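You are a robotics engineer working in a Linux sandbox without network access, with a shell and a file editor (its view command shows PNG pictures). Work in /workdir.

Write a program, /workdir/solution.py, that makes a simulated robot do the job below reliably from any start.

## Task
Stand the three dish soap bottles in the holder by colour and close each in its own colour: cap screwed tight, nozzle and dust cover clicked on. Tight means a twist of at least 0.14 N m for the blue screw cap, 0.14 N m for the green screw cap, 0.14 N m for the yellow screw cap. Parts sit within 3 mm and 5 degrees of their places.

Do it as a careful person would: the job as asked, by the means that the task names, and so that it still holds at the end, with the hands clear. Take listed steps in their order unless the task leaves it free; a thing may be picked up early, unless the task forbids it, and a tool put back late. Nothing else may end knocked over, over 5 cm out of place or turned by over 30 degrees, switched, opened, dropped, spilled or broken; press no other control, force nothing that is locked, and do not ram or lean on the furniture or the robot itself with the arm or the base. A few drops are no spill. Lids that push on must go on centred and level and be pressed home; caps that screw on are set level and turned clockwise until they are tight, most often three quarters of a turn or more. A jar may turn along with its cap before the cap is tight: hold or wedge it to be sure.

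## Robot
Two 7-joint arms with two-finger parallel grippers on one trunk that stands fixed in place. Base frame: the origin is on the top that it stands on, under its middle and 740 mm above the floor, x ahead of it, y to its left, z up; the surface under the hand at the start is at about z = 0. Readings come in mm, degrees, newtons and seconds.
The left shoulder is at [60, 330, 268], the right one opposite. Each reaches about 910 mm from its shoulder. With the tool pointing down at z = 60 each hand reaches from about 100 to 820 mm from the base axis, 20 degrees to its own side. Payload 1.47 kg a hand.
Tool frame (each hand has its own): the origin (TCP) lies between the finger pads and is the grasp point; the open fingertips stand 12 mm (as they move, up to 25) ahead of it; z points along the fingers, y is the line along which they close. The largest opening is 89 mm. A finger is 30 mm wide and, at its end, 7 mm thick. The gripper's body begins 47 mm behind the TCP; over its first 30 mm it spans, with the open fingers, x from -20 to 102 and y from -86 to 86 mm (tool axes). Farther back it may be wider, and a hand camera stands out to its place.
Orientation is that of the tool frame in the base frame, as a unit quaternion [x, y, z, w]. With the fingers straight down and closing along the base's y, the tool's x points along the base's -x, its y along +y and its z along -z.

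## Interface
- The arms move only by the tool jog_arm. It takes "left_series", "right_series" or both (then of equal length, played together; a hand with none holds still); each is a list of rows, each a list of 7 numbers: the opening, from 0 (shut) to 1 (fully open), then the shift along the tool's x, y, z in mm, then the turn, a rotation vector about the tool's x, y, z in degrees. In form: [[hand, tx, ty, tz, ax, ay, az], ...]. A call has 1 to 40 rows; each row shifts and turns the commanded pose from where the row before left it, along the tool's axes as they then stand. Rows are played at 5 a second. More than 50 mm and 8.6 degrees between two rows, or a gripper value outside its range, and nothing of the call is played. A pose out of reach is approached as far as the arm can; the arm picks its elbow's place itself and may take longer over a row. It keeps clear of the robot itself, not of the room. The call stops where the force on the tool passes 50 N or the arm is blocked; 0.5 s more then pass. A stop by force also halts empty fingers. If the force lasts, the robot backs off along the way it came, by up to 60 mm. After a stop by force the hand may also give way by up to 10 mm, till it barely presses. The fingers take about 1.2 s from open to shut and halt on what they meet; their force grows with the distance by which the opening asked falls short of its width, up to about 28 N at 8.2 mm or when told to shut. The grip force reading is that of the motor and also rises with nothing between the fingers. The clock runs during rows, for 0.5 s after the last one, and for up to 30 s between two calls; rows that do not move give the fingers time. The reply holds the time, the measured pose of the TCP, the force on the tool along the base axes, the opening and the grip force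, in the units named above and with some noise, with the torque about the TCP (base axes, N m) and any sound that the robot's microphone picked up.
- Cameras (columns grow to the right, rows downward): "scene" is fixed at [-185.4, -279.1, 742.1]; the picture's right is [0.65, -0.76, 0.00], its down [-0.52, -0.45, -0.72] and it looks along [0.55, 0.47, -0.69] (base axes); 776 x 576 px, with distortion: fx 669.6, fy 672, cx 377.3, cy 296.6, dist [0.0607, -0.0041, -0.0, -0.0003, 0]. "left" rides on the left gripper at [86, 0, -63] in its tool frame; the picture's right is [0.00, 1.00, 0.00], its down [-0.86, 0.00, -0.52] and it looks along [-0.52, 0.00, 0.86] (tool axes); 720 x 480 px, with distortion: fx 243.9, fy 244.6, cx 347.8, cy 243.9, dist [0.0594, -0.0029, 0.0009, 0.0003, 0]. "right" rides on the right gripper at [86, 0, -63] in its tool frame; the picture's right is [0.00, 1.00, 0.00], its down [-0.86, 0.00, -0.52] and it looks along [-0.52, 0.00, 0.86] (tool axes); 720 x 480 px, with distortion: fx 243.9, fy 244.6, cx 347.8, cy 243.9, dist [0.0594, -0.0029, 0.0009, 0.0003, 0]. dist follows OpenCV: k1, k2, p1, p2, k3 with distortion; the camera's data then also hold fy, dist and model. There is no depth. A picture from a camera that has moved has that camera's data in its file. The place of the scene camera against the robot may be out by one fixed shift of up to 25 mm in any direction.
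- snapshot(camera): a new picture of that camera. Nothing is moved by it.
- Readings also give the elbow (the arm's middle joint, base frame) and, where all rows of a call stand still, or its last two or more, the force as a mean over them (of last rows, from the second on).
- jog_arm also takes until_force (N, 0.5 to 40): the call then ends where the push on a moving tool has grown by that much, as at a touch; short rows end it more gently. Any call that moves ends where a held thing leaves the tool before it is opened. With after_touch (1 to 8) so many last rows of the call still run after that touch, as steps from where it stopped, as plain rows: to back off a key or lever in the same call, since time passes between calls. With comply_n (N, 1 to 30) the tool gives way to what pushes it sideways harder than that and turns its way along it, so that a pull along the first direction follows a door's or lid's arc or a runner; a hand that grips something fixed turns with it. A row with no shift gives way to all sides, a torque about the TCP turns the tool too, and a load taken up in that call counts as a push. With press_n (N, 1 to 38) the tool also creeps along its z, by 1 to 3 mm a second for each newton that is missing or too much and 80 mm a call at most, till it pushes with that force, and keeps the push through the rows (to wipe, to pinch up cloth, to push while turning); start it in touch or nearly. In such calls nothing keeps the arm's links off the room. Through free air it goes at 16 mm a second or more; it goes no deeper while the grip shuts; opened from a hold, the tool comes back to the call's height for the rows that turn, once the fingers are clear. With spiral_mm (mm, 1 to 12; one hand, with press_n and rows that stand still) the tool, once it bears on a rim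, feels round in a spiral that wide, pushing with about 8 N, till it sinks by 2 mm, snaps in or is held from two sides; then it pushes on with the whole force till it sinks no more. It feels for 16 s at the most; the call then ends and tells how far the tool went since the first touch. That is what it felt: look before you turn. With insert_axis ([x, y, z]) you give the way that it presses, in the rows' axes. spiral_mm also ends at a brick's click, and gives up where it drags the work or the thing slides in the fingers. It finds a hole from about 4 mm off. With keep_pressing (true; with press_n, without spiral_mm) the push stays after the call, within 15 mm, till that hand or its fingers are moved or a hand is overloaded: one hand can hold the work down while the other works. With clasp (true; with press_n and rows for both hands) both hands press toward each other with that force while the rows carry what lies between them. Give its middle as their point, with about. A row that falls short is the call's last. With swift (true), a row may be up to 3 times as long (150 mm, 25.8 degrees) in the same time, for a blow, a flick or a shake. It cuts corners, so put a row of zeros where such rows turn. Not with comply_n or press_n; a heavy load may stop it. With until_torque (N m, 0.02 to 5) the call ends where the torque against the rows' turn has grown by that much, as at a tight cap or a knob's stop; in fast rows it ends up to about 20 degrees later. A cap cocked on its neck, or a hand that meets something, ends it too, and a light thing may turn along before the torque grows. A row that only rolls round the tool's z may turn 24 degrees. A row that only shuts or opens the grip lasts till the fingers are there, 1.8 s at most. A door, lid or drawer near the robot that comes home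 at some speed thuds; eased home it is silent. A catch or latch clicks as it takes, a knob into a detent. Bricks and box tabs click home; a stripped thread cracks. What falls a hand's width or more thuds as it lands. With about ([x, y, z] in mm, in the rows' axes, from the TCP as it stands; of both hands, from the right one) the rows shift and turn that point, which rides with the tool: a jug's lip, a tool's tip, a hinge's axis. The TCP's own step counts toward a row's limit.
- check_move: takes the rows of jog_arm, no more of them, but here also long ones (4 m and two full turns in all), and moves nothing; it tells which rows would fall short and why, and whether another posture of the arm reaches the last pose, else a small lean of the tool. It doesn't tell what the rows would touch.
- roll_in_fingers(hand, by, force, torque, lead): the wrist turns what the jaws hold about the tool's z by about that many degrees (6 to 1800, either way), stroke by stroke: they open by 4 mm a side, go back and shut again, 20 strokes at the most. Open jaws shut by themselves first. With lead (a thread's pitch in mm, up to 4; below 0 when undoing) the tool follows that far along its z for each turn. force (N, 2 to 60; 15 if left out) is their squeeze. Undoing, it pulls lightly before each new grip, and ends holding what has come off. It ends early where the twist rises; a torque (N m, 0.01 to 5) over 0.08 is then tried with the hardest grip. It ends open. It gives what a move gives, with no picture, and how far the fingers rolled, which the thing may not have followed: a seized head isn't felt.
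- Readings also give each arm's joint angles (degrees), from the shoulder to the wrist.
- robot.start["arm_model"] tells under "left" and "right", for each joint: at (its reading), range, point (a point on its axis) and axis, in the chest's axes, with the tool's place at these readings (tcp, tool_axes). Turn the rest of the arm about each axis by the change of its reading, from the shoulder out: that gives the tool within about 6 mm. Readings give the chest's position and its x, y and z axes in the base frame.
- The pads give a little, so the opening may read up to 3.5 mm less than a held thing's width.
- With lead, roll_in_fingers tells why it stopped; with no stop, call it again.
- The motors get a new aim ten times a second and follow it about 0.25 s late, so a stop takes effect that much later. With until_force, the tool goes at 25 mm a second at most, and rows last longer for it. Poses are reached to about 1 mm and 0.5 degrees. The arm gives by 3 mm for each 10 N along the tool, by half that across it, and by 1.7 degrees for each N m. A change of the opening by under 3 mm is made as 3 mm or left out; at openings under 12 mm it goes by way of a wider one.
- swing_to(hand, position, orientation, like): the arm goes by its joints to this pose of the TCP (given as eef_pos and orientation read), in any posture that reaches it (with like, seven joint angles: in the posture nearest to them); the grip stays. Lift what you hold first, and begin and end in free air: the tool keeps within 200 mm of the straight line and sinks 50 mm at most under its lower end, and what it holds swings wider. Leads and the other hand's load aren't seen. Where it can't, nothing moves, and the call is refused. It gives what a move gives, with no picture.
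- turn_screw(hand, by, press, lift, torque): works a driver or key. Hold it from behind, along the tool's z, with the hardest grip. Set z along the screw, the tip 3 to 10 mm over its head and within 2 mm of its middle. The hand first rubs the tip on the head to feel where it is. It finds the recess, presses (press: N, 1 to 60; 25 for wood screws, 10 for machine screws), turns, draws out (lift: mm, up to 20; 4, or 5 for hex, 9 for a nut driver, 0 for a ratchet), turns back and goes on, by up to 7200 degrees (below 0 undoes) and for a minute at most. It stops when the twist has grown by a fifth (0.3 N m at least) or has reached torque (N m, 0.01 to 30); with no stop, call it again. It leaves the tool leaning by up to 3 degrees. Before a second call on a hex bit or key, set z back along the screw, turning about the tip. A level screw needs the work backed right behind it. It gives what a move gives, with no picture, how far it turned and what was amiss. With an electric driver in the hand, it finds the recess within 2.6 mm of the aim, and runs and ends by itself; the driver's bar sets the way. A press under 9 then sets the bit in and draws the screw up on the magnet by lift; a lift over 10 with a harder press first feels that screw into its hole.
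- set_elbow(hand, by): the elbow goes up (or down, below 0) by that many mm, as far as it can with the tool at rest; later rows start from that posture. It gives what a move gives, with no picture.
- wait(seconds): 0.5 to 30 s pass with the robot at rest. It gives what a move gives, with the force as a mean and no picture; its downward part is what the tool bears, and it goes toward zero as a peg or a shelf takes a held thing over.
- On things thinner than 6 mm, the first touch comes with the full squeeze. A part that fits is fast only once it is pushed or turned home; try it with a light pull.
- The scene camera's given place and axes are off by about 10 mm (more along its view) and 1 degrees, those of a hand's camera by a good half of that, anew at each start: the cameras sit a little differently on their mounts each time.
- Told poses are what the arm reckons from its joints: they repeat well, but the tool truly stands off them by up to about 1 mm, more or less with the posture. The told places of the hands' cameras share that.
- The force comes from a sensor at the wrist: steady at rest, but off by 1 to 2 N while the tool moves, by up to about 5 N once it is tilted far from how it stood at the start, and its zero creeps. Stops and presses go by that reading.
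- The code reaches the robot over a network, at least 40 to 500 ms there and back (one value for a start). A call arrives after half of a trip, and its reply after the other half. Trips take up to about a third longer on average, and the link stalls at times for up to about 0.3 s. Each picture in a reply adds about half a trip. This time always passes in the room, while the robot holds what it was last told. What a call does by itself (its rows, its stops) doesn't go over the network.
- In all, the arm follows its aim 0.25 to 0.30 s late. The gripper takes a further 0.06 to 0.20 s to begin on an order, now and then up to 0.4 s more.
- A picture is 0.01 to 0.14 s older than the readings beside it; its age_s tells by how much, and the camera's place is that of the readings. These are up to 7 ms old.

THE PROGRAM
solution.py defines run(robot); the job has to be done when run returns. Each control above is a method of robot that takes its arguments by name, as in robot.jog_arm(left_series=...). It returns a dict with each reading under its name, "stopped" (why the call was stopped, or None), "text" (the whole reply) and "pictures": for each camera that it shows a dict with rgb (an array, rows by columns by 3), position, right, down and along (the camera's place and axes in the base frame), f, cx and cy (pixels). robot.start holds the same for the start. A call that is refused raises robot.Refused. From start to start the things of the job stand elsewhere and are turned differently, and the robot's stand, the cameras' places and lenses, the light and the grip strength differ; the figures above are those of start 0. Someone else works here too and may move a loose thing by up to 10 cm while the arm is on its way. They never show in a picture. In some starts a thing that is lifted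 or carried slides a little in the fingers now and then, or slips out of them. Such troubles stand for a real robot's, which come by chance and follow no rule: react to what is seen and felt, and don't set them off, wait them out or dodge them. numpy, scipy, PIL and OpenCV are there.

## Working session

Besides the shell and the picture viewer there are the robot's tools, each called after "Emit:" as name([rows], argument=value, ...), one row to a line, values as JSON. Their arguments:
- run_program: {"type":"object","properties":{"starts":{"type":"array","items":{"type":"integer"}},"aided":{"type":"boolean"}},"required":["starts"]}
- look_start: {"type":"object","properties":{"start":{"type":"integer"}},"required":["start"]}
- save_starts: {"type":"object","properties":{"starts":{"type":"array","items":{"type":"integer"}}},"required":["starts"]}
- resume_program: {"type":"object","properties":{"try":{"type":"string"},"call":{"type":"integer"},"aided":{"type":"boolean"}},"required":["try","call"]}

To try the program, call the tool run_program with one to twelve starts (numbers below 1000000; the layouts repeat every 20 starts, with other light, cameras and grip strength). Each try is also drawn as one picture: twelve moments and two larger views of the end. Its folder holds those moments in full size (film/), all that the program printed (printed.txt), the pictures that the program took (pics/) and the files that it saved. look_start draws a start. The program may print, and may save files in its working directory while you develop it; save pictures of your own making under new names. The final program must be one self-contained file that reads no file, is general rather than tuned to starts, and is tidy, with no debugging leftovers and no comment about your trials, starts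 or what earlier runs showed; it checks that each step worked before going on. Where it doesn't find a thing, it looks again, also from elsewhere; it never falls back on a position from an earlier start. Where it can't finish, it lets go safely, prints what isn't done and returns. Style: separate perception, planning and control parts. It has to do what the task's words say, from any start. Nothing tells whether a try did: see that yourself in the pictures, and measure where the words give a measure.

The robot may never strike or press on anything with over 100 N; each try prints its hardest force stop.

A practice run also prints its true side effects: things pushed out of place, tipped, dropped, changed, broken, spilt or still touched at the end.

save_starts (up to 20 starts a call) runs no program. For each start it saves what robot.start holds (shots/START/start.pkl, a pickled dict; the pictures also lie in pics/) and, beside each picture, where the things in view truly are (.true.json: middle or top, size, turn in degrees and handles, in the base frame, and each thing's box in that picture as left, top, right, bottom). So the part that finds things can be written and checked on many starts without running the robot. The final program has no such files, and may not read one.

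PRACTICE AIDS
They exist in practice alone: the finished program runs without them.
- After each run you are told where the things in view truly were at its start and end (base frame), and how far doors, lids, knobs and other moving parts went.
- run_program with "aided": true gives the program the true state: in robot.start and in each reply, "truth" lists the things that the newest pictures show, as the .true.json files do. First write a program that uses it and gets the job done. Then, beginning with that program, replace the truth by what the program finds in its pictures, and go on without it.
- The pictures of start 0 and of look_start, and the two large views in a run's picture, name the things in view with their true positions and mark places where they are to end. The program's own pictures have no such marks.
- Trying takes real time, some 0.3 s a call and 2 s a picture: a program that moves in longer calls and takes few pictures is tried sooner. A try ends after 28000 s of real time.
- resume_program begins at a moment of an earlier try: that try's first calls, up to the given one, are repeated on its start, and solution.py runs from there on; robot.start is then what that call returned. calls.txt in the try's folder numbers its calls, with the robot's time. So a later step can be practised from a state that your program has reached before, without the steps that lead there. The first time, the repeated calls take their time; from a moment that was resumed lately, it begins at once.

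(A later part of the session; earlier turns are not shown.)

```bash
cd /workdir && sed -n 520,1040p solution.py
```

```text
def candidates(view, kind, colour, known, fallen):
    """Things of that kind at rest that would be as large as a patch of that colour."""
    found = list(patches(view, colour, known))
    for model in ways_to_rest(kind, colour, fallen):
        middle = model.place((0, 0, 0.45 * np.concatenate(SHAPES[kind])[:, 2].max()))
        for pixel, area in found:
            thing = model.carried(view.on_level(pixel, middle[2]) - middle)
            corners = view.project(np.concatenate(thing.pieces())).astype(np.float32)
            ratio = area / max(cv2.contourArea(cv2.convexHull(corners)), 1)
            if 0.5 < ratio < 1.7 and np.linalg.norm(thing.position) < 800:
                yield thing


def alike(thing, other, distance):
    """Whether two guesses put a thing at the same place and in much the same attitude."""
    return (np.linalg.norm(thing.middle - other.middle) < distance
            and thing.axes[:, 2] @ other.axes[:, 2] > 0.87
            and abs(thing.axes[2, 0] - other.axes[2, 0]) < 0.5)


def shares_seen(views, thing):
    """How much of the thing's outline lies on a colour edge, in each view that has it in sight."""
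    scores = [agreement(view, thing) for view in views]
    return [share for in_sight, share in scores if in_sight > 0.6]


def evidence(views, thing):
    return sum(max(0.0, 2 * share - 1) for share in shares_seen(views, thing))


def is_gone(views, thing):
    """Whether the views that have the thing's place in sight show no such thing there."""
    seen = refine(views, thing.carried(), (4, 3, 2), 2.0)
    shares = shares_seen(views, seen)
    return bool(shares) and (max(shares) < 0.6 or np.linalg.norm(seen.middle - thing.middle) > 5)


def find_thing(views, name, known=(), allowed=lambda thing: True, fallen=False):
    """The best match for a thing at an allowed place, as (evidence, thing)."""
    (kind, colour), guesses = name, []
    for view in views:
        guesses += [thing for thing in candidates(view, kind, colour, known, fallen)
                    if allowed(thing) and not any(alike(thing, other, 2) for other in guesses)]
    guesses.sort(key=lambda thing: -sum(max(0, contrast(view, thing)) ** 2 for view in views))
    tried, limit = [], 8 if fallen else 3
    for thing in guesses:
        if len(tried) < limit and not any(alike(thing, other, 15) for other in tried):
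            tried.append(refine(views, thing, (10, 6, 3, 2) if kind == "bottle" else (4, 3, 2)))
    return max(((evidence(views, thing), thing) for thing in tried if allowed(thing)),
               key=lambda entry: entry[0], default=(0.0, None))


def mark_strength(views, thing):
    """How white a bottle's label looks, or how shaded an open foot, in the views that face it."""
    mark, strengths = MARKS[thing.kind], []
    for view, (points, normal) in product(views, mark.faces):
        points = thing.place(points)
        if (unit(view.position - points.mean(0)) @ thing.axes @ normal > 0.45
                and view.shows(points).all() and agreement(view, thing)[1] > 0.6):
            value, tint, purity = (sample(image, view.project(points[None]))[0] for image in (
                view.hsv[2], view.tint(thing.colour), view.purity(thing.colour)))
            shade = 1 - np.percentile(value, 15) / np.median(value[tint >= np.percentile(tint, 75)])
            strengths.append(np.mean(purity < 0.2) if thing.kind == "bottle" else shade)
    return np.mean(strengths or mark.least)


def right_way_round(views, thing):
    """The thing as it is or end over end, where its outline doesn't tell which."""
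    if thing.kind not in MARKS:
        return thing
    flipped = Thing(*thing.name, thing.place((0, 0, MARKS[thing.kind].length)),
                    thing.axes @ turn("y", 180))
    return max(thing, refine(views, flipped), key=lambda each: mark_strength(views, each))


def read_labels(views, holder):
    """The place of each colour's pocket along the holder, from the labels on its sides."""
    places = POCKET_PITCH * np.array([-1, 0, 1])
    amounts = {}
    for colour, place in product(COLOURS, places):
        amounts[colour, place] = 0.0
        for view, side in product(views, (-30, 30)):
            label = holder.place(block([side], place + np.arange(-24, 25, 2), np.arange(10, 36, 2)))
            if side * (view.position - label[0]) @ holder.axes[:, 0] > 0:
                pixels = view.project(label[None])
                amounts[colour, place] += sample(view.mask(colour), pixels).mean()
    return dict(max((list(zip(COLOURS, order)) for order in permutations(places)),
                    key=lambda pairs: sum(np.sqrt(amounts[pair]) for pair in pairs)))


def not_table(view):
    """Which pixels differ from the bare table, in tone or by an edge."""
    red, green, blue = cv2.split(cv2.GaussianBlur(np.log(view.balanced + 0.02), (0, 0), 1.0))
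    tone = np.dstack([(red + green + blue) / 0.8, (red - blue) / 0.06,
                      (green - (red + blue) / 2) / 0.06])
    u, v = np.meshgrid(np.linspace(-1, 1, view.size[0]), np.linspace(-1, 1, view.size[1]))
    terms = np.dstack([np.ones_like(u), u, v, u * u, u * v, v * v])
    spots = block(np.arange(100, 450, 5), np.arange(-350, 350, 5), [0])
    columns, rows = view.project(spots[view.shows(spots)]).astype(int).T
    known, tones = terms[rows, columns], tone[rows, columns]
    smooth = np.r_[[np.median(tones, 0)], np.zeros((5, 3))]
    for _ in range(4):
        near = np.abs(tones - known @ smooth).max(1) < 1
        smooth = np.linalg.solve(known[near].T @ known[near] + np.diag([1.0] + [20] * 5),
                                 known[near].T @ tones[near])
    edges = cv2.morphologyEx(tone[..., 0], cv2.MORPH_GRADIENT, np.ones((5, 5))) > 0.33
    differs = (edges | (np.abs(tone - terms @ smooth).max(2) > 1)).astype(np.uint8)
    return cv2.morphologyEx(differs, cv2.MORPH_CLOSE, np.ones((9, 9)))


def find_clutter(views, things):
    """Spots of the table that are covered by something other than the given things."""
    spots = block(np.arange(-60, 700, 8), np.arange(-520, 520, 8), [12])
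    covered, seen = np.zeros((2, len(spots)))
    for view in views:
        pixels = view.project(spots[None])
        hidden = sample(hidden_by(view, things, 6), pixels, cv2.INTER_NEAREST)[0]
        in_sight = view.shows(spots) & (hidden == 0)
        seen += in_sight
        covered += in_sight & (sample(not_table(view), pixels, cv2.INTER_NEAREST)[0] > 0)
    spots = spots[covered > 0.75 * seen, :2]
    for thing in things:
        body = thing.body()
        shadow = 16 + 0.1 * body[:, 2].max()
        spots = spots[cKDTree(body[:, :2]).query(spots)[0] > shadow]
    return spots[cKDTree(spots).query_ball_point(spots, 17, return_length=True) > 3]


# ---------------------------------------------------------------------------------------------
# Planning
# ---------------------------------------------------------------------------------------------

Pose = namedtuple("Pose", "position yaw lean")
Posture = namedtuple("Posture", "joints elbow wrist")
Grasp = namedtuple("Grasp", "side pose opening clearance cost")

CLEAR_HEIGHT, HEADROOM = 340, 14
CLUTTER_HEIGHTS = np.arange(10, 270, 25)
LEANS = np.arange(-60.0, 91.0)
UPS = np.array([tool_axes(0, lean)[2] for lean in LEANS])
HAND_POINTS = np.concatenate([block(*[np.linspace(*ends, 4) for ends in ranges])
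                              for ranges in hand_blocks(50) + WRIST_BLOCKS])


def at_height(pose, height):
    return pose._replace(position=np.r_[pose.position[:2], height])


def between(start, goal, angle, share):
    """The pose at that share of the way, if the yaw changes by that angle."""
    return Pose(start.position + share * (goal.position - start.position),
                start.yaw + share * angle, start.lean + share * (goal.lean - start.lean))


def posture(side, pose):
    """How an arm takes a pose with its elbow straight up."""
    shoulder, axes = SHOULDERS[side], tool_axes(pose.yaw, pose.lean)
    flange = pose.position - HAND_LENGTH * axes[:, 2] - shoulder
    forearm = unit(flange * [1, 1, 0])
    for _ in range(6):
        offset = unit(forearm - forearm @ axes[:, 2] * axes[:, 2])
        wrist = flange - WRIST_OFFSET * offset
        plane, span = turn("z", bearing(wrist)), np.linalg.norm(wrist)
        pitch = arccos(wrist[2] / span)
        back, ahead = (arccos((near ** 2 + span ** 2 - far ** 2) / (2 * near * span))
                       for near, far in permutations((UPPER_ARM, FOREARM)))
        frame = plane @ turn("y", pitch + ahead + FOREARM_CRANK)
        forearm = frame[:, 2]
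    tool = axes[:, 2] @ frame
    joints = np.array([bearing(wrist), pitch - back - UPPER_ARM_CRANK, 0,
                       back + ahead + UPPER_ARM_CRANK + FOREARM_CRANK, bearing(tool),
                       arccos(tool[2]), -bearing(offset @ axes)])
    joints[::2] *= -SIDES[side]
    elbow = UPPER_ARM * (plane @ turn("y", pitch - back))[:, 2]
    return Posture(joints, shoulder + elbow, shoulder + wrist)


def yaw_change(side, start, goal):
    """The turn from pose to pose, the way round that keeps the last joint in its range."""
    angle = wrap(goal.yaw - start.yaw)
    if abs(angle) < 5:
        return angle
    rolls = [posture(side, between(start, goal, angle, share)).joints[6]
             for share in np.linspace(0, 1, 9)]
    return angle - 360 * np.sign(angle) if np.abs(np.diff(rolls)).max() > 180 else angle


def joint_strain(side, pose):
    """A cost for a pose that brings joints near their limits."""
    elbow, twist, bend, roll = posture(side, pose).joints[3:]
    return (((elbow - 130) / 35) ** 2 + 10 * max(0, elbow - 177) + 8 * max(0, 55 - elbow)
            + 2 * max(0, abs(twist) - 90) + 5 * max(0, 18 - bend)
            + (roll / 155) ** 2 + 7 * max(0, abs(roll) - 160))


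def along(side, way, count):
    """So many poses on each leg of a way."""
    for start, goal in zip(way, way[1:]):
        angle = yaw_change(side, start, goal)
        yield from (between(start, goal, angle, share) for share in np.linspace(0, 1, count))


def way_strain(side, way):
    return max(joint_strain(side, pose) for pose in along(side, way, 7))


def hand_gaps(points, pose, opening):
    """How far each point is from the hand; below zero inside it."""
    local = ((points - pose.position) @ tool_axes(pose.yaw, pose.lean))[:, None]
    boxes = np.sort(np.array(hand_blocks(opening) + WRIST_BLOCKS, float), axis=2)
    outside = np.maximum(boxes[..., 0] - local, local - boxes[..., 1])
    return (np.linalg.norm(np.maximum(outside, 0), axis=2) + np.minimum(outside.max(2), 0)).min(1)


def forearm_gap(points, side, pose):
    """How close forearm and wrist come to these points or to the table."""
    _, elbow, wrist = posture(side, pose)
    balls = np.c_[np.linspace(elbow, wrist, 8), [FOREARM_RADIUS] * 7 + [WRIST_RADIUS]]
    return min(np.linalg.norm(points - ball[:3], axis=1).min(initial=ball[2]) - ball[3]
               for ball in balls)


def column_gap(pose):
    """How close the hand comes to a column under a shoulder, on its way in from the front."""
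    hand = pose.position + HAND_POINTS @ tool_axes(pose.yaw, pose.lean).T
    return min(np.hypot(np.maximum(hand[:, 0] - x, 0), hand[:, 1] - y).min() - COLUMN_RADIUS
               for x, y, _ in SHOULDERS.values())


def nearby(points, position, radius):
    return points[np.linalg.norm(points[:, :2] - position[:2], axis=1) < radius]


def hand_drop(lean, width):
    """How high the TCP has to stay for fingertips, wrist and camera to keep off the table."""
    cos, sin = np.cos(np.radians(lean)), np.sin(np.radians(lean))
    return np.max([tip_reach(width) * cos + 15 * np.abs(sin), 65 * sin - 77 * cos,
                   -124 * sin - 47 * cos], 0)


def pinching(point, yaw, lean, width):
    """The pose that brings the pads to a point, raised if the fingertips would meet the table."""
    position = point - (tip_reach(width) - 12) * tool_axes(yaw, lean)[:, 2]
    return Pose(np.r_[position[:2], max(position[2], hand_drop(lean, width) + 3)], yaw, lean)


def in_hand(thing, pose):
    return thing.relative_to(pose.position, tool_axes(pose.yaw, pose.lean))


def is_straight(held):
    """Whether a thing is held upright from above, on the tool's axis."""
    return held.axes[2, 2] < -0.995 and abs(held.position[0]) < 5


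def grip_width(held):
    return np.ptp(held.body()[:, 1])


def grip_length(held):
    """How much of the held thing's straight side lies between the pads."""
    x, _, z = held.place(block([0], [0], np.arange(0.25, PARTS[held.kind].side, 0.5))).T
    return 0.5 * np.sum((abs(x) < 14) & (z < tip_reach(grip_width(held)) - 1))


def lean_to_put_down(held, tilt):
    """The lean that brings the held thing nearest to that tilt, and a cost for it."""
    misses = (arccos(UPS @ held.axes[:, 2]) - tilt) / PARTS[held.kind].settles
    falls = hand_drop(LEANS, grip_width(held)) + (held.body() @ UPS.T).min(0)
    costs = (tilt + 20 * misses ** 2 + 100 * (np.abs(misses) > 1) + 4 * np.maximum(0, falls + 1)
             + 0.7 * np.maximum(0, np.abs(LEANS) - 40))
    return LEANS[np.argmin(costs)], costs.min()


def ways_to_take(thing):
    """Ways to take a thing, as (pose, opening, cost); only the straight ones serve to fit it."""
    if not thing.is_upright:
        return ways_to_turn_over(thing)
    part, ways = PARTS[thing.kind], []
    yaws = range(0, 360, 10) if thing.is_round else thing.yaw + np.arange(0, 360, 90)
    styles = [(0, 0), (20, 0), (-20, 0), (35, 0), (0, 10), (0, -10), (20, -10)]
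    for yaw, (lean, shift) in product(yaws, styles):
        width = grip_width(in_hand(thing, Pose(thing.position, yaw, lean)))
        point = thing.place((0, 0, part.grip)) + shift * turn("z", yaw)[:, 0]
        ways.append((pinching(point, yaw, lean, width), min(width + part.play, 80),
                     1.5 * abs(lean) + 4 * abs(shift) + width - part.width))
    return ways


def ways_to_turn_over(thing):
    """Ways to take a fallen thing; those cost least after which leaning the hand stands it up."""
    part, ways = PARTS[thing.kind], []
    levels = np.arange(max(part.side / 2, part.side - 25), 8, -30)
    yaws = bearing(thing.axes[:, 2]) + np.arange(0, 360, 20 if thing.is_round else 90)
    for level, yaw, lean in product(levels, yaws, (-30, -15, 0, 30, 45, 60)):
        point = thing.place((0, 0, level))
        width = grip_width(in_hand(thing, Pose(point, yaw, lean)))
        if width > 70:
            continue
        options = []
        for shift in range(-16, 17, 2 if len(levels) == 1 else 8):
            pose = pinching(point + turn("z", yaw)[:, 0] * shift, yaw, lean, width)
            held = in_hand(thing, pose)
            cost = min(lean_to_put_down(held, tilt)[1] for tilt in (0, 90))
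            cost += 1000 / max(grip_length(held), 1) ** 2 + max(0, lean - 40) + abs(shift) / 20
            options.append((pose, cost + (levels[0] - level) / 3 + 3 * max(0, width - part.width)))
        pose, cost = min(options, key=lambda option: option[1])
        ways += [(pose, min(width + part.play, 80), cost), (pose, width + 10, cost + 20)]
    return ways


def ways_to_view(thing, yaws, others):
    """Poses that look aslant at a small thing; those cost least that show it whole."""
    solid, ways = cKDTree(np.concatenate([other.body() for other in others])), []
    for yaw, height in product(yaws, (65, 110, 190, 280)):
        pose = Pose(thing.middle + turn("z", yaw) @ [-5 - height / 2, 0, height], yaw, 0)
        eye = pose.position + tool_axes(yaw) @ CAMERA_OFFSET
        gap = solid.query(np.linspace(thing.middle, eye, 40)[3:])[0].min()
        hidden = max(0, PARTS[thing.kind].width / 2 + 6 - gap)
        ways.append((pose, FULL_OPENING, height / 20 + hidden))
    return ways


def putting(held, spot, yaw, lean):
    """The pose that rests the held thing on a spot, or the fingertips if they reach farther."""
    axes = tool_axes(yaw, lean)
    x, y, z = resting(*held.name, spot, axes @ held.axes).position - axes @ held.position
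    return Pose(np.array([x, y, max(z, hand_drop(lean, grip_width(held)))]), yaw, lean)


def let_down(held, pose):
    """The held thing as it rests on the table when the hand opens in that pose."""
    thing = held.carried(pose.position, tool_axes(pose.yaw, pose.lean))
    return resting(*held.name, thing.middle, thing.axes)


def crowding(gap):
    return max(0, 18 - gap) ** 2 / 8 + 300 * (gap < 2)


def clutter_risk(clutter, pose, opening):
    """A cost for bringing the hand over unknown things, the more the lower it comes."""
    back = -tool_axes(pose.yaw, pose.lean)[:, 2]
    spots = nearby(clutter, pose.position + 150 * back, 130 + 150 * np.linalg.norm(back[:2]))
    points = np.c_[np.repeat(spots, len(CLUTTER_HEIGHTS), 0), np.tile(CLUTTER_HEIGHTS, len(spots))]
    depths = np.clip(12 - hand_gaps(points, pose, opening), 0, 15)
    return 1.5 * np.sqrt(depths @ np.exp(-points[:, 2] / 150))


def rank_grasps(ways, others, clutter, sides=SIDES):
    """The grasps of these hands, with those first that leave most room and suit the arm."""
    solid = nearby(np.concatenate([other.body() for other in others]), ways[0][0].position, 380)
    grasps = []
    for pose, opening, cost in ways:
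        hand_gap = hand_gaps(solid, pose, opening).min(initial=100)
        cost += clutter_risk(clutter, pose, opening) + max(0, 50 - column_gap(pose)) ** 2 / 12
        for side in sides:
            gap = min(hand_gap, forearm_gap(solid, side, pose))
            strain = joint_strain(side, pose) + joint_strain(side, staging(pose))
            grasps.append(Grasp(side, pose, opening, gap, cost + strain + crowding(gap)))
    return sorted(grasps, key=lambda grasp: grasp.cost)


def blocker(thing, loose, others, clutter):
    """The loose neighbour that has to go before a hand can get at the thing, if there is one."""
    ways = ways_to_take(thing)
    now = rank_grasps(ways, others, clutter)[0]
    if now.clearance > 3:
        return None
    best = rank_grasps(ways, [other for other in others if other not in loose], clutter)[0]
    gaps = {other: hand_gaps(other.body(), best.pose, best.opening).min() for other in loose}
    return min(gaps, key=gaps.get) if best.cost < now.cost - 15 else None


def resembles(grasp, other):
    return (grasp.pose.lean == other.pose.lean and abs(wrap(grasp.pose.yaw - other.pose.yaw)) < 25
            and np.linalg.norm(grasp.pose.position - other.pose.position) < 20)


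def unlike(grasps):
    """Leaves out each grasp that is much like an earlier one of the same hand."""
    kept = []
    for grasp in grasps:
        if not any(grasp.side == other.side and resembles(grasp, other) for other in kept):
            kept.append(grasp)
    return kept


def staging(pose):
    """The pose high over this one, drawn away from the robot's shoulders and mast."""
    position = np.r_[pose.position[:2], CLEAR_HEIGHT]
    for (x, y, _), room in [(at, 235) for at in SHOULDERS.values()] + [(np.zeros(3), 170)]:
        if abs(position[1] - y) < room:
            position[0] = max(position[0], x + np.sqrt(room ** 2 - (position[1] - y) ** 2))
    return pose._replace(position=position)


def swings(side, start, goal):
    """The poses to swing through. A swing goes round the shoulder, so a wide one is cut in two."""
    ends = [(pose.position - SHOULDERS[side])[:2] for pose in (start, goal)]
    angles, radii = np.linspace(*[(bearing(end), np.linalg.norm(end)) for end in ends]).T
    if np.max(radii * np.cos(np.radians(angles))) < 420 or np.ptp(angles) < 30:
        return [goal]
    return [staging(between(start, goal, yaw_change(side, start, goal), 0.5)), goal]


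def ways_out(pose):
    """Ways up from a pose: straight, or first a step aside, round the robot's own body."""
    steps = [(0, 0, 0), (45, 0, 20), (0, -45, 20), (0, 45, 20), -45 * tool_axes(*pose[1:])[:, 2]]
    starts = [pose._replace(position=pose.position + step) for step in steps]
    return [[start] + way_up(start, CLEAR_HEIGHT) for start in starts]


def way_up(pose, height):
    """Poses that lead from the table up to a height, clear of the robot's own body."""
    low = max(pose.position[2], 90)
    return [at_height(pose, low), at_height(staging(pose), max(height, low))]


def relief(others, clutter):
    """A function that tells how high things stand close to given points.

    Unknown things are taken to be the taller the broader they are.
    """
    def cells(points):
        return tuple(np.clip(np.rint(points[:, :2] / 4).astype(int) + 250, 0, 499).T)

    known, unknown = np.zeros((500, 500), np.float32), np.zeros((500, 500), np.uint8)
    solid = np.concatenate([other.body() for other in others])
    np.maximum.at(known, cells(solid), solid[:, 2])
    unknown[cells(clutter)] = 1
    margin = cv2.getStructuringElement(cv2.MORPH_ELLIPSE, (9, 9))
    depths = cv2.distanceTransform(cv2.dilate(unknown, margin), cv2.DIST_L2, 3)
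    assumed = (depths > 0) * np.minimum(105 + 5 * depths, 280)
    heights = np.maximum(cv2.dilate(known, margin), assumed)
    return lambda points: heights[cells(points)]


def way_over(side, start, route, held, heights):
    """The way from a pose along a route, just high enough to pass over everything, and its cost.

    A load may fall, so a way costs the more the higher it is and the longer it leads over things.
    """
    poses, points = list(along(side, route, 30)), np.r_[held.body(), HAND_POINTS]
    places = np.array([pose.position * [1, 1, 0] for pose in poses])
    swept = np.concatenate([place + points @ tool_axes(pose.yaw, pose.lean).T
                            for place, pose in zip(places, poses)])
    needed = np.max(heights(swept) - swept[:, 2]) + HEADROOM
    way = way_up(start, max(needed, route[-1].position[2]))
    height, steps = way[-1].position[2], np.linalg.norm(np.diff(places, axis=0), axis=1)
    way += [at_height(pose, height) for pose in route[1:]] + route[-1:]
    return height + steps @ (0.05 + 0.6 * (heights(places[1:]) > 0)) + way_strain(side, way), way


def ways_to_holder(side, start, goal, held, others, clutter):
    """Ways to a goal over the holder, along it or by a lane beside it, the best first.

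    Only a bottle goes behind the holder, where a small part would be out of reach if it fell.
    """
    first, heights, ways = staging(start), relief(others, clutter), []
    lanes = (0, -85, 58) if held.kind == "bottle" else (0, -85)
    for lane, share, turned in product(lanes, (1, 0.6, 0.3, 0), (goal, first)):
        corner = goal.position + [lane, 0, 0]
        entry = np.r_[corner[0], between(first, goal, 0, share).position[1:]]
        route = [first, staging(turned._replace(position=entry)), goal._replace(position=corner),
                 goal]
        ways.append(way_over(side, start, route, held, heights))
    return [way for _, way in sorted(ways, key=lambda entry: round(entry[0]))]


def free_spots(near, others, clutter, side):
    """A few places within easy reach, a step from the given one, with room all round."""
    spots = block(np.arange(160, 460, 10), np.arange(-300, 301, 10), [0])
    room = cKDTree(clutter).query(spots[:, :2])[0] - 30
    for other in others:
        body = other.body()
        gaps = cKDTree(body[:, :2]).query(spots[:, :2])[0]
        room = np.minimum(room, gaps - 45 * (body[:, 2].max() > 60))
    reach = {name: np.linalg.norm((spots - at)[:, :2], axis=1) for name, at in SHOULDERS.items()}
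    cost = (np.abs(np.linalg.norm(spots[:, :2] - near[:2], axis=1) - 70)
            + 20 * np.maximum(0, 50 - room) + 10 * np.maximum(0, reach[side] - 560)
            + 10 * np.maximum(0, 240 - np.minimum(*reach.values())))
    for _ in range(8):
        spot = spots[np.argmin(cost)]
        cost[np.linalg.norm(spots - spot, axis=1) < 60] = np.inf
        yield spot


def places_to_put_down(side, start, held, lean, others, clutter):
    """Grasps with that lean which rest the held thing on a free spot, the best first."""
    taken = cKDTree(np.concatenate([other.body()[:, :2] for other in others] + [clutter]))
    opening, grasps = grip_width(held) + 18, []
    for number, spot in enumerate(free_spots(start.position, others, clutter, side)):
        options = []
        for yaw in range(0, 360, 15):
            pose = putting(held, spot, yaw, lean)
            gap = taken.query(let_down(held, pose).body()[:, :2])[0].min()
            options.append((pose, opening, 4 * number + abs(wrap(yaw - start.yaw)) / 30
                            + crowding(gap - 4)))
        grasps += rank_grasps(options, others, clutter, [side])
    return unlike(sorted(grasps, key=lambda grasp: grasp.cost))


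def ways_to_put_down(side, start, held, others, clutter):
    """Ways that stand the held thing up, and then those that lay it well for the next grasp."""
    heights, ranked = relief(others, clutter), []
    for tilt in (0, 90):
        lean, lean_cost = lean_to_put_down(held, tilt)
        if lean_cost > tilt + 100:
            continue
        grasps = places_to_put_down(side, start, held, lean, others, clutter)
        for grasp in grasps[:24 if tilt else 12]:
            route = [staging(start), at_height(grasp.pose, grasp.pose.position[2] + 20)]
            way = way_over(side, start, route, held, heights)[1][:-1] + [grasp.pose]
            cost = grasp.cost + way_strain(side, way)
            if tilt:
                next_ways = ways_to_take(let_down(held, grasp.pose))
                cost += 130 + rank_grasps(next_ways, others, clutter)[0].cost
            ranked.append((cost, way))
        ranked.sort(key=lambda entry: entry[0])
        while ranked and ranked[0][0] < 160:
```

```bash
cd /workdir && sed -n 1040,1400p solution.py
```

```text
        while ranked and ranked[0][0] < 160:
            yield ranked.pop(0)[1]
    yield from (way for _, way in ranked)


def search_pattern(spacing, layers):
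    """Offsets on a triangular grid, from the middle outwards."""
    steps = range(-layers, layers + 1)
    grid = spacing * np.array([(i + j / 2, j * np.sqrt(0.75)) for i in steps for j in steps])
    distances = np.linalg.norm(grid, axis=1).round(3)
    order = np.lexsort((np.arctan2(grid[:, 1], grid[:, 0]), distances))
    return grid[order][distances[order] <= spacing * layers + 0.01]


# ---------------------------------------------------------------------------------------------
# Control
# ---------------------------------------------------------------------------------------------

class Setback(Exception):
    """A step didn't work."""


class DeadEnd(Setback):
    """A step didn't work, and trying again won't help."""


class Arm:
    """One arm. Rows are steps from the commanded pose, so that pose (the aim) is tracked here."""

    def __init__(self, robot, side):
        self.robot, self.side, self.sign = robot, side, SIDES[side]
        self.readings = robot.start
        self.camera = Camera(robot.start["pictures"][side], self.position, self.axes)
        self.held, self.fastened = None, False
        self.adopt_readings()

    def order(self, control, **arguments):
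        try:
            return control(**arguments)
        except self.robot.Refused as refusal:
            raise Setback(f"the {self.side} arm refused: {refusal}") from refusal

    def reading(self, name):
        return self.readings[f"{self.side}_{name}"]

    @property
    def position(self):
        return np.array(self.reading("eef_pos"), float)

    @property
    def axes(self):
        return Rotation.from_quat(self.reading("orientation")).as_matrix()

    @property
    def opening(self):
        return self.reading("gripper_width")

    @property
    def pace(self):
        """The length of a row in free air; a load is carried gently."""
        return 12 if self.held else 45

    def adopt_readings(self):
        """Takes the measured pose for the aim, where the robot itself has changed the aim."""
        axes = self.axes
        self.aim = Pose(self.position, np.degrees(np.arctan2(-axes[0, 1], axes[1, 1])),
                        np.degrees(np.arctan2(axes[2, 0], -axes[2, 2])))
        self.grip = min(1.0, self.opening / FULL_OPENING) if not self.held else 0.0

    def rows_along(self, poses, step, angle_step=8.3):
        """Rows along straight lines through these poses."""
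        rows, last = [], self.aim
        for start, goal in zip([self.aim, *poses], poses):
            angle = yaw_change(self.side, start, goal)
            count = np.ceil(max(np.linalg.norm(goal.position - start.position) / step,
                                np.hypot(angle, goal.lean - start.lean) / angle_step))
            for share in np.arange(1, count + 1) / max(count, 1):
                pose, axes = between(start, goal, angle, share), tool_axes(last.yaw, last.lean)
                twist = Rotation.from_matrix(axes.T @ tool_axes(pose.yaw, pose.lean))
                rows.append([self.grip, *((pose.position - last.position) @ axes),
                             *twist.as_rotvec(degrees=True)])
                last = pose
        return np.array(rows).tolist()

    def rest_rows(self, count):
        return [[self.grip, 0, 0, 0, 0, 0, 0]] * count

    def jog(self, rows, **options):
        """Plays the rows and tells whether they were stopped."""
        for first in range(0, len(rows), 40):
            options[f"{self.side}_series"] = rows[first:first + 40]
            self.readings = self.order(self.robot.jog_arm, **options)
            self.fastened |= "snap" in self.readings["text"]
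            if self.readings["stopped"]:
                return True
        return False

    def can_reach(self, poses):
        rows = self.rows_along(poses, self.pace) + self.rest_rows(1)
        if len(rows) > 40:
            rows = self.rows_along(poses, 150, 45)
        reply = self.order(self.robot.check_move, **{f"{self.side}_series": rows})
        return "every row is in reach" in reply["text"]

    def follow_first(self, ways):
        """Goes the first of these ways that is in reach."""
        self.follow(*next(filter(self.can_reach, ways), ways[0]))

    def follow(self, *poses):
        """Goes through poses in free air."""
        self.arrive(poses[-1], self.jog(self.rows_along(poses, self.pace) + self.rest_rows(1)))

    def arrive(self, pose, stopped):
        self.aim = pose
        if stopped or np.linalg.norm(self.position - pose.position) > 6:
            self.adopt_readings()
            self.check_hold()
            raise Setback(f"the {self.side} arm didn't get through")
        self.check_hold()

    def move(self, position):
        self.follow(self.aim._replace(position=np.array(position, float)))

    def rise(self, height):
        if height > self.aim.position[2]:
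            self.follow(at_height(self.aim, height))

    def swing(self, pose, shoulder_reversed=False):
        """Goes by the joints to a pose in the clear, elbow up; this also renews the aim."""
        joints = posture(self.side, pose).joints
        if shoulder_reversed:
            joints[:3] = joints[0] + 180, -joints[1], -170
        orientation = Rotation.from_matrix(tool_axes(pose.yaw, pose.lean)).as_quat().tolist()
        self.readings = self.order(self.robot.swing_to, hand=self.side, like=joints.tolist(),
                                   position=pose.position.tolist(), orientation=orientation)
        self.arrive(pose, self.readings["stopped"])

    def lower(self, height, force, step=5.0):
        """Goes straight down to a height, or until it bears on something, and tells if it does."""
        goal = at_height(self.aim, height)
        touched = self.jog(self.rows_along([goal], step) + self.rest_rows(1), until_force=force)
        self.aim = at_height(goal, self.position[2]) if touched else goal
        self.check_hold()
        return touched

    def set_opening(self, opening):
        self.grip = float(np.clip(opening / FULL_OPENING, 0, 1))
        self.jog(self.rest_rows(2))

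    def grasp(self, thing):
        """Shuts the fingers on a thing, which that centres between them."""
        opening = self.opening
        self.set_opening(0)
        held = thing.relative_to(self.position, self.axes)
        held.position[1] = 0
        if not -5 < self.opening - grip_width(held) < 3:
            self.set_opening(opening)
            raise Setback("the grip missed it")
        self.held, self.fastened = held, False

    def release(self, play):
        self.held = None
        self.set_opening(self.opening + play)

    def let_go(self):
        """As a last resort, sets a held thing down on whatever is under it."""
        with suppress(Setback):
            if self.held:
                self.lower(20, 4)
                self.release(18)

    def screw(self):
        """Turns the cap between the fingers, stroke by stroke, until it is tight; they end open."""
        self.held, self.fastened = None, False
        for _ in range(3):
            self.readings = self.order(self.robot.roll_in_fingers, hand=self.side, by=720, force=25,
                                       torque=CAP_TORQUE, lead=CAP_LEAD)
            self.adopt_readings()
            if "twist at the wrist rose" in self.readings["text"]:
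                self.fastened = True
                return

    def check_hold(self):
        """Notices a load that is gone, or has slid through to a thinner end, which is set down."""
        if self.held and self.opening < grip_width(self.held) - 6:
            self.held = None
            if self.opening > 8:
                self.lower(30, 4)
                self.release(18)
            raise Setback("it slipped out of the fingers")

    def look(self):
        picture = self.order(self.robot.snapshot, camera=self.side)["pictures"][self.side]
        return View(picture, self.camera, self.opening)


ATTEMPTS = 12
SEAT_TOLERANCE, GRASP_TOLERANCE, COCKED_EXCESS = 3, 5, 6

# Where the hands look from, as x, y towards the hand's own side, and yaw.
LOOKOUTS = [(380, 230, 180), (230, 110, 180), (300, 90, 0)]
MORE_LOOKOUTS = [(420, 60, 180), (330, 330, 270), (400, 330, 90), (260, 0, 90)]
# Where they look at the holder from, as the offset from its middle and yaw.
HOLDER_LOOKOUTS = [((-90, 0, 190), 0), ((0, -60, 165), 90), ((0, 0, 115), 90), ((0, 0, 165), 180),
                   ((0, 60, 165), 270)]

# The height of the rim that a part has to pass at its place, how far over it the part's foot is
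# brought, and how far under it that is once it has found the way in. Then how to feel for the way:
# force, step and spacing of the taps.
Entry = namedtuple("Entry", "rim hover depth force step spacing")
ENTRIES = {
    "bottle": Entry(40, HEADROOM, 15, 7, 4, 3.0),
    "cap": Entry(146, 22, 6.5, 3, 2, 2.0),
    "nozzle": Entry(166, 22, 2.5, 3, 2, 1.8),
    "cover": Entry(169, 22, 18.1, 3, 2, 1.8),
}
PUSH_FITS = ("nozzle", "cover")


class Job:
    def __init__(self, robot):
        self.arms = {side: Arm(robot, side) for side in SIDES}
        self.parked = set()
        self.holders, self.pockets = {}, {}
        self.loose, self.fitted = {}, {}
        self.unsettled, self.searches, self.failed_grasps = set(), Counter(), []
        self.clutter = np.zeros((0, 2))

    def others(self, thing=None):
        known = [*self.holders.values()][:1] + [*self.loose.values(), *self.fitted.values()]
        return [other for other in known if other is not thing]

    def has_room(self, thing):
        return is_supported(thing, self.holders["left"]) and is_apart(thing, self.others())

    # ----- Getting about -----

    def travel(self, arm, pose):
        """Takes an empty hand over everything to a pose in the clear."""
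        if arm.aim.position[2] < CLEAR_HEIGHT - 5:
            arm.follow_first(ways_out(arm.aim))
        for stop in swings(arm.side, arm.aim, pose):
            arm.swing(stop)

    def park(self, arm):
        """Takes an arm aside. The left one also turns its bulging shoulder away from the work."""
        if arm.side not in self.parked:
            self.travel(arm, Pose(np.array([380.0, 620 * arm.sign, 380]), 180, 0))
            if arm.side == "left":
                arm.swing(arm.aim, shoulder_reversed=True)
            self.parked.add(arm.side)

    def use(self, side):
        """Gives that arm the table to itself."""
        for other in self.arms.values():
            if other.side != side:
                self.park(other)
        arm = self.arms[side]
        if side == "left" and side in self.parked:
            arm.swing(arm.aim)
        self.parked.discard(side)
        return arm

    def approach(self, ways, others, height):
        """Brings the hand that is best placed for one of the ways over it, down to that height."""
        def cost(grasp):
            failures = sum(resembles(grasp, failed) for failed in self.failed_grasps)
            return grasp.cost + 2 * (grasp.side in self.parked) + 25 * failures

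        grasps = sorted(rank_grasps(ways, others, self.clutter), key=cost)
        for grasp in unlike(grasp for grasp in grasps if grasp.clearance > 0)[:12]:
            arm, pose = self.use(grasp.side), grasp.pose
            over = at_height(pose, max(height, pose.position[2]))
            try:
                self.travel(arm, staging(pose))
            except Setback:
                continue
            if arm.can_reach([over, pose, *way_up(pose, CLEAR_HEIGHT)]):
                arm.grip = grasp.opening / FULL_OPENING
                arm.follow(over)
                return arm, grasp
        raise Setback("no hand can get at it")

    # ----- Getting to know the table -----

    def look_out(self, side, lookout):
        x, y, yaw = lookout
        arm = self.use(side)
        self.travel(arm, Pose(np.array([x, y * arm.sign, CLEAR_HEIGHT], float), yaw * arm.sign, 0))
        if arm.grip < 1:
            arm.set_opening(FULL_OPENING)
        return arm.look()

    def look_at(self, thing, *choices):
        """Close views of a thing, one for each choice of yaws that a hand can get to."""
        views = []
        for yaws in choices:
            with suppress(Setback):
                arm, _ = self.approach(ways_to_view(thing, yaws, self.others()),
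                                       self.others() + [thing], 0)
                views.append(arm.look())
        return views

    def survey(self):
        views = [view for side in SIDES for view in self.measure_holder(side)]
        self.pockets = read_labels(views, self.holders["left"])
        matches = [find_thing(views, name) for name in NAMES]
        for weight, thing in sorted(matches, key=lambda match: -match[0]):
            if weight > 1.1 and is_apart(thing, self.loose.values()):
                self.loose[thing.name] = thing
        self.clutter = find_clutter(views, self.others())

    def measure_holder(self, side):
        """Finds the holder with one hand and calibrates that hand's camera on it."""
        arm = self.arms[side]
        views = [self.look_out(side, lookout) for lookout in LOOKOUTS[:-1]]
        for lookout in LOOKOUTS[-1:] + MORE_LOOKOUTS:
            views.append(self.look_out(side, lookout))
            holder = find_holder(views[-1])
            if holder is None:
                continue
            for (x, y, z), yaw in HOLDER_LOOKOUTS:
                pose = Pose(holder.place((x, y * arm.sign, z)), holder.yaw + yaw * arm.sign, 0)
                arm.follow(at_height(arm.aim, max(arm.aim.position[2], 165)),
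                           at_height(pose, max(z, 165)), pose)
                views.append(arm.look())
            quality = calibrate(arm.camera, views, holder)
            if quality > 0.7:
                self.holders[side] = holder
                return views
        raise Setback("the holder wasn't found")

    def inspect(self, guess):
        """Takes a close look where a small part seems to be, and enters it however it rests."""
        def allowed(thing):
            return not is_apart(thing, [guess], 60) and self.has_room(thing)

        views = self.look_at(guess, range(0, 360, 30))
        if views:
            crosswise = bearing(views[0].axes[:, 2]) + np.array([75, 105, 255, 285])
            views += self.look_at(guess, crosswise)
        weight, thing = find_thing(views, guess.name, self.others(), allowed, fallen=True)
        if weight < 0.5:
            return
        if abs(thing.axes[2, 2]) < 0.9:
            lengthwise = bearing(thing.axes[:, 2]) + np.array([0, -25, 25])
            views += self.look_at(thing, lengthwise, lengthwise + 180)
        self.loose[thing.name] = right_way_round(views, refine(views, thing))

    def search(self, name):
        """Looks for a part with both hands, from more places each time that it is lost."""
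        def allowed(thing):
            return is_apart(thing, ruled_out) and self.has_room(thing)

        views, ruled_out = [], []
        sides = sorted(SIDES, key=lambda side: side in self.parked)
        self.searches[name] += 1
        for stage, (lookouts, side) in enumerate(product((LOOKOUTS, MORE_LOOKOUTS), sides), 1):
            views += [self.look_out(side, lookout) for lookout in lookouts]
            while stage >= min(self.searches[name], 4) and len(ruled_out) < 2 * stage:
                weight, guess = find_thing(views, name, self.others(), allowed, fallen=True)
```

```bash
cd /workdir && sed -n 1400,1663p solution.py
```

```text
                weight, guess = find_thing(views, name, self.others(), allowed, fallen=True)
                if weight < 1:
                    break
                if guess.kind != "bottle":
                    self.inspect(guess)
                elif guess.is_upright:
                    self.loose[name] = guess
                else:
                    self.loose[name] = prop_up(views, right_way_round(views, prop_up(views, guess)))
                if name in self.loose:
                    return views
                ruled_out.append(guess)
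        raise DeadEnd("it is nowhere in sight")

    def locate(self, name):
        """Where a part is. If it has to be searched for, so are others that it may have pushed."""
        if name in self.unsettled:
            self.unsettled.remove(name)
            guess = self.loose.pop(name, None)
            if guess and guess.kind != "bottle":
                self.inspect(guess)
        if name not in self.loose:
            views = self.search(name)
            gone = [thing.name for thing in self.loose.values()
                    if thing.name != name and is_gone(views, thing)]
            self.loose = {key: thing for key, thing in self.loose.items() if key not in gone}
            for other in gone:
                with suppress(Setback):
                    self.search(other)
        return self.loose[name]

    def confirm(self, view, thing):
        """Corrects the thing's place by a close view, and tells how far that moved it."""
        seen = refine([view], thing.carried(), (12, 6, 3, 2), 4.0)
        shift = seen.middle - thing.middle
        distance, turned = np.linalg.norm(shift), abs(wrap(seen.yaw - thing.yaw))
        if agreement(view, seen)[1] < 0.55 or distance > 7 or turned > 15:
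            del self.loose[thing.name]
            raise Setback("it isn't where it was")
        if thing.kind != "bottle" or distance > GRASP_TOLERANCE:
            thing.position = thing.position + shift
        return distance

    # ----- Picking up and putting down -----

    def pick(self, thing):
        arm, grasp = self.approach(ways_to_take(thing), self.others(thing),
                                   thing.body()[:, 2].max() + 50)
        self.failed_grasps.append(grasp)
        offset = grasp.pose.position - thing.position
        straight = is_straight(in_hand(thing, grasp.pose))
        self.confirm(arm.look(), thing)
        arm.move(np.r_[(thing.position + offset)[:2], arm.aim.position[2] - 12])
        if arm.lower(grasp.pose.position[2], 5):
            self.unsettled.add(thing.name)
            raise Setback("the fingers met something")
        if straight and self.confirm(arm.look(), thing) > GRASP_TOLERANCE:
            raise Setback("it has shifted")
        del self.loose[thing.name]
        arm.grasp(thing)
        self.failed_grasps.clear()
        return arm

    def put_down(self, arm, keep_clear=()):
        """Sets the held thing on a free spot, upright if the hand can lean that far."""
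        held, others = arm.held, self.others() + list(keep_clear)
        ways = ways_to_put_down(arm.side, arm.aim, held, others, self.clutter)
        way = next(filter(arm.can_reach, ways), None)
        if way is None:
            raise Setback("there is no place to put it down")
        arm.follow(*way[:-1])
        if not arm.lower(way[-1].position[2] + 8, 4):
            arm.lower(way[-1].position[2] - 10, 4, 2)
        arm.release(18)
        self.loose[held.name] = let_down(held, arm.aim._replace(position=arm.position))

    def pick_upright(self, name):
        """Picks a part up from straight above, if need be after standing it up in the open."""
        moved = {name}
        for _ in range(7):
            thing = self.locate(name)
            loose = [other for other in self.loose.values() if other.name not in moved]
            neighbour = blocker(thing, loose, self.others(thing), self.clutter)
            first = self.locate(neighbour.name) if neighbour else thing
            arm = self.pick(first)
            if first is thing and is_straight(arm.held):
                return arm
            moved.add(first.name)
            self.put_down(arm)
            if not first.is_upright:
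                self.unsettled.add(first.name)
        raise Setback("it won't stand up")

    def clear_the_way(self):
        """Moves small parts that would be hard to get at once the bottles stand in the holder."""
        bottles = [self.place_of("left", name) for name in NAMES]
        for name in NAMES:
            self.locate(name)
        for thing in (self.locate(name) for name in NAMES if name[0] != "bottle"):
            now, later = (rank_grasps(ways_to_take(thing), [self.holders["left"]] + extra,
                                      self.clutter)[0].cost for extra in ([], bottles))
            if later > now + 25:
                self.put_down(self.pick(thing), bottles)

    # ----- Assembling -----

    def place_of(self, side, name):
        (kind, colour), holder = name, self.holders[side]
        return Thing(kind, colour, holder.place((0, self.pockets[colour], PARTS[kind].seat)),
                     turn("z", holder.yaw + 90))

    def over_place(self, arm, place, height):
        """The pose that holds the part with its foot at that height over its place."""
        yaw = self.holders[arm.side].yaw + 90 * arm.sign
        if place.kind == "bottle" and abs(arm.held.axes[0, 0]) < 0.7:
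            yaw += 90 * arm.sign
        return Pose(np.r_[place.position[:2], height] - tool_axes(yaw) @ arm.held.position, yaw, 0)

    def bring(self, arm, place):
        """Carries the held part over its place; a push fit's place is where the cap is seen."""
        entry = ENTRIES[place.kind]
        goal = self.over_place(arm, place, entry.rim + entry.hover)
        arm.follow_first(ways_to_holder(arm.side, arm.aim, goal, arm.held, self.others(),
                                        self.clutter))
        if place.kind in PUSH_FITS:
            view = arm.look()
            cap = refine([view], self.place_of(arm.side, ("cap", place.colour)), (8, 4, 2, 2), 3.0)
            if agreement(view, cap)[1] > 0.5:
                place.position[:2] = cap.position[:2]

    def feel_in(self, arm, place):
        """Taps round the place with the held part until the part finds its way in."""
        entry = ENTRIES[place.kind]
        start = self.over_place(arm, place, entry.rim + 8).position

        def tap(offset):
            arm.move(start + offset)
            arm.lower(start[2] - 14 - entry.rim + place.position[2], entry.force, entry.step)
            return start[2] - 8 - arm.position[2]

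        # Taps on the rim tell how far the part has slid down in the fingers. A push fit sinks in
        # so little that it begins with one on purpose.
        sag = 0.0
        if place.kind in PUSH_FITS:
            sag = -tap(6 * arm.axes[:, 1] * [1, 1, 0])
            arm.rise(start[2])
        for offset in search_pattern(entry.spacing, 2):
            if abs(sag) > 5:
                raise Setback("it has slid in the fingers")
            depth = tap(np.r_[offset, 0])
            if depth + sag > entry.depth:
                return
            sag = max(sag, -depth)
            arm.rise(start[2])
        raise Setback("it didn't find its way in")

    def fasten(self, arm, place):
        """Screws or pushes the part home and lets go of it."""
        if place.kind == "cap":
            arm.screw()
            return
        if place.kind in PUSH_FITS:
            arm.lower(arm.held.position[2] + place.position[2] - 10, 14, 1.5)
        arm.release(16)

    def press_top(self, arm, place, force):
        """Presses on the part with the shut fingertips and tells how far it stands too high."""
        top = place.position[2] + PARTS[place.kind].height + tip_reach(0)
        arm.rise(max(top, arm.aim.position[2] + 10) + 14)
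        arm.set_opening(0)
        arm.move(np.r_[place.position[:2], arm.aim.position[2] - 4])
        arm.lower(top - 6 - 0.7 * force, force, 1.5)
        return arm.position[2] - top

    def reach_for(self, arm, thing):
        """Brings the open fingers from over the holder down around a part there."""
        part, yaw = PARTS[thing.kind], thing.yaw + 180 * (arm.sign < 0)
        pose = pinching(thing.place((0, 0, part.grip)), yaw, 0, part.width)
        arm.rise(arm.aim.position[2] + 10)
        arm.set_opening(part.width + part.play)
        arm.follow(at_height(pose, arm.aim.position[2]))
        arm.lower(pose.position[2], 5)

    def check_seat(self, arm, place):
        """Feels whether a part sits at its height and is fast, and sees to it where it isn't."""
        for force in (24, 34) if place.kind in PUSH_FITS else (6, 6, 6):
            excess = self.press_top(arm, place, force)
            if excess < -SEAT_TOLERANCE:
                break
            if excess < SEAT_TOLERANCE and (arm.fastened or place.kind == "bottle"):
                return
            thing = place.carried((0, 0, excess))
            if place.kind == "cap":
                self.reach_for(arm, thing)
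                arm.screw()
            elif place.kind == "bottle" or excess > COCKED_EXCESS:
                self.reach_for(arm, thing)
                arm.grasp(thing)
                raise Setback("it doesn't sit right")
        raise Setback("it isn't at its place") if excess < 0 else DeadEnd("it doesn't go home")

    def install(self, name):
        arm = self.pick_upright(name)
        place = self.place_of(arm.side, name)
        try:
            self.bring(arm, place)
            self.feel_in(arm, place)
            self.fasten(arm, place)
        except Setback:
            # A part that leaves the fingers right over its place may well have dropped into it.
            if arm.held or np.linalg.norm((arm.position - place.position)[:2]) > 12:
                raise
        self.check_seat(arm, place)
        self.fitted[name] = place

    # ----- The whole job -----

    def empty_hands(self):
        for arm in self.arms.values():
            if arm.held:
                name = arm.held.name
                self.put_down(arm)
                self.unsettled.add(name)

    def withdraw(self):
        for arm in self.arms.values():
            self.park(arm)

    def attempt(self, label, step, *arguments):
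        """Repeats a step until it has worked, and tells whether it has."""
        for _ in range(ATTEMPTS):
            try:
                self.empty_hands()
                step(*arguments)
                return True
            except Setback as setback:
                print(f"{label}: {setback}")
                if isinstance(setback, DeadEnd):
                    break
        for arm in self.arms.values():
            arm.let_go()
        return False

    def bottle_distance(self, colour):
        """How far a bottle is from the holder; the nearer ones stand in the others' way."""
        bottle = self.loose.get(("bottle", colour))
        return abs(bottle.position[1] - self.holders["left"].position[1]) if bottle else np.inf

    def work(self):
        labels = {(kind, colour): f"{colour} {PARTS[kind].name}" for kind, colour in NAMES}
        if self.attempt("looking round", self.survey):
            self.attempt("making room", self.clear_the_way)
            given_up = set()
            for kind, colour in product(PARTS, sorted(COLOURS, key=self.bottle_distance)):
                if colour not in given_up and not self.attempt(labels[kind, colour], self.install,
                                                               (kind, colour)):
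                    given_up.add(colour)
        self.attempt("withdrawing", self.withdraw)
        missing = [label for name, label in labels.items() if name not in self.fitted]
        print("Not done: " + ", ".join(missing) if missing else "All three bottles are closed.")


def run(robot):
    Job(robot).work()
```

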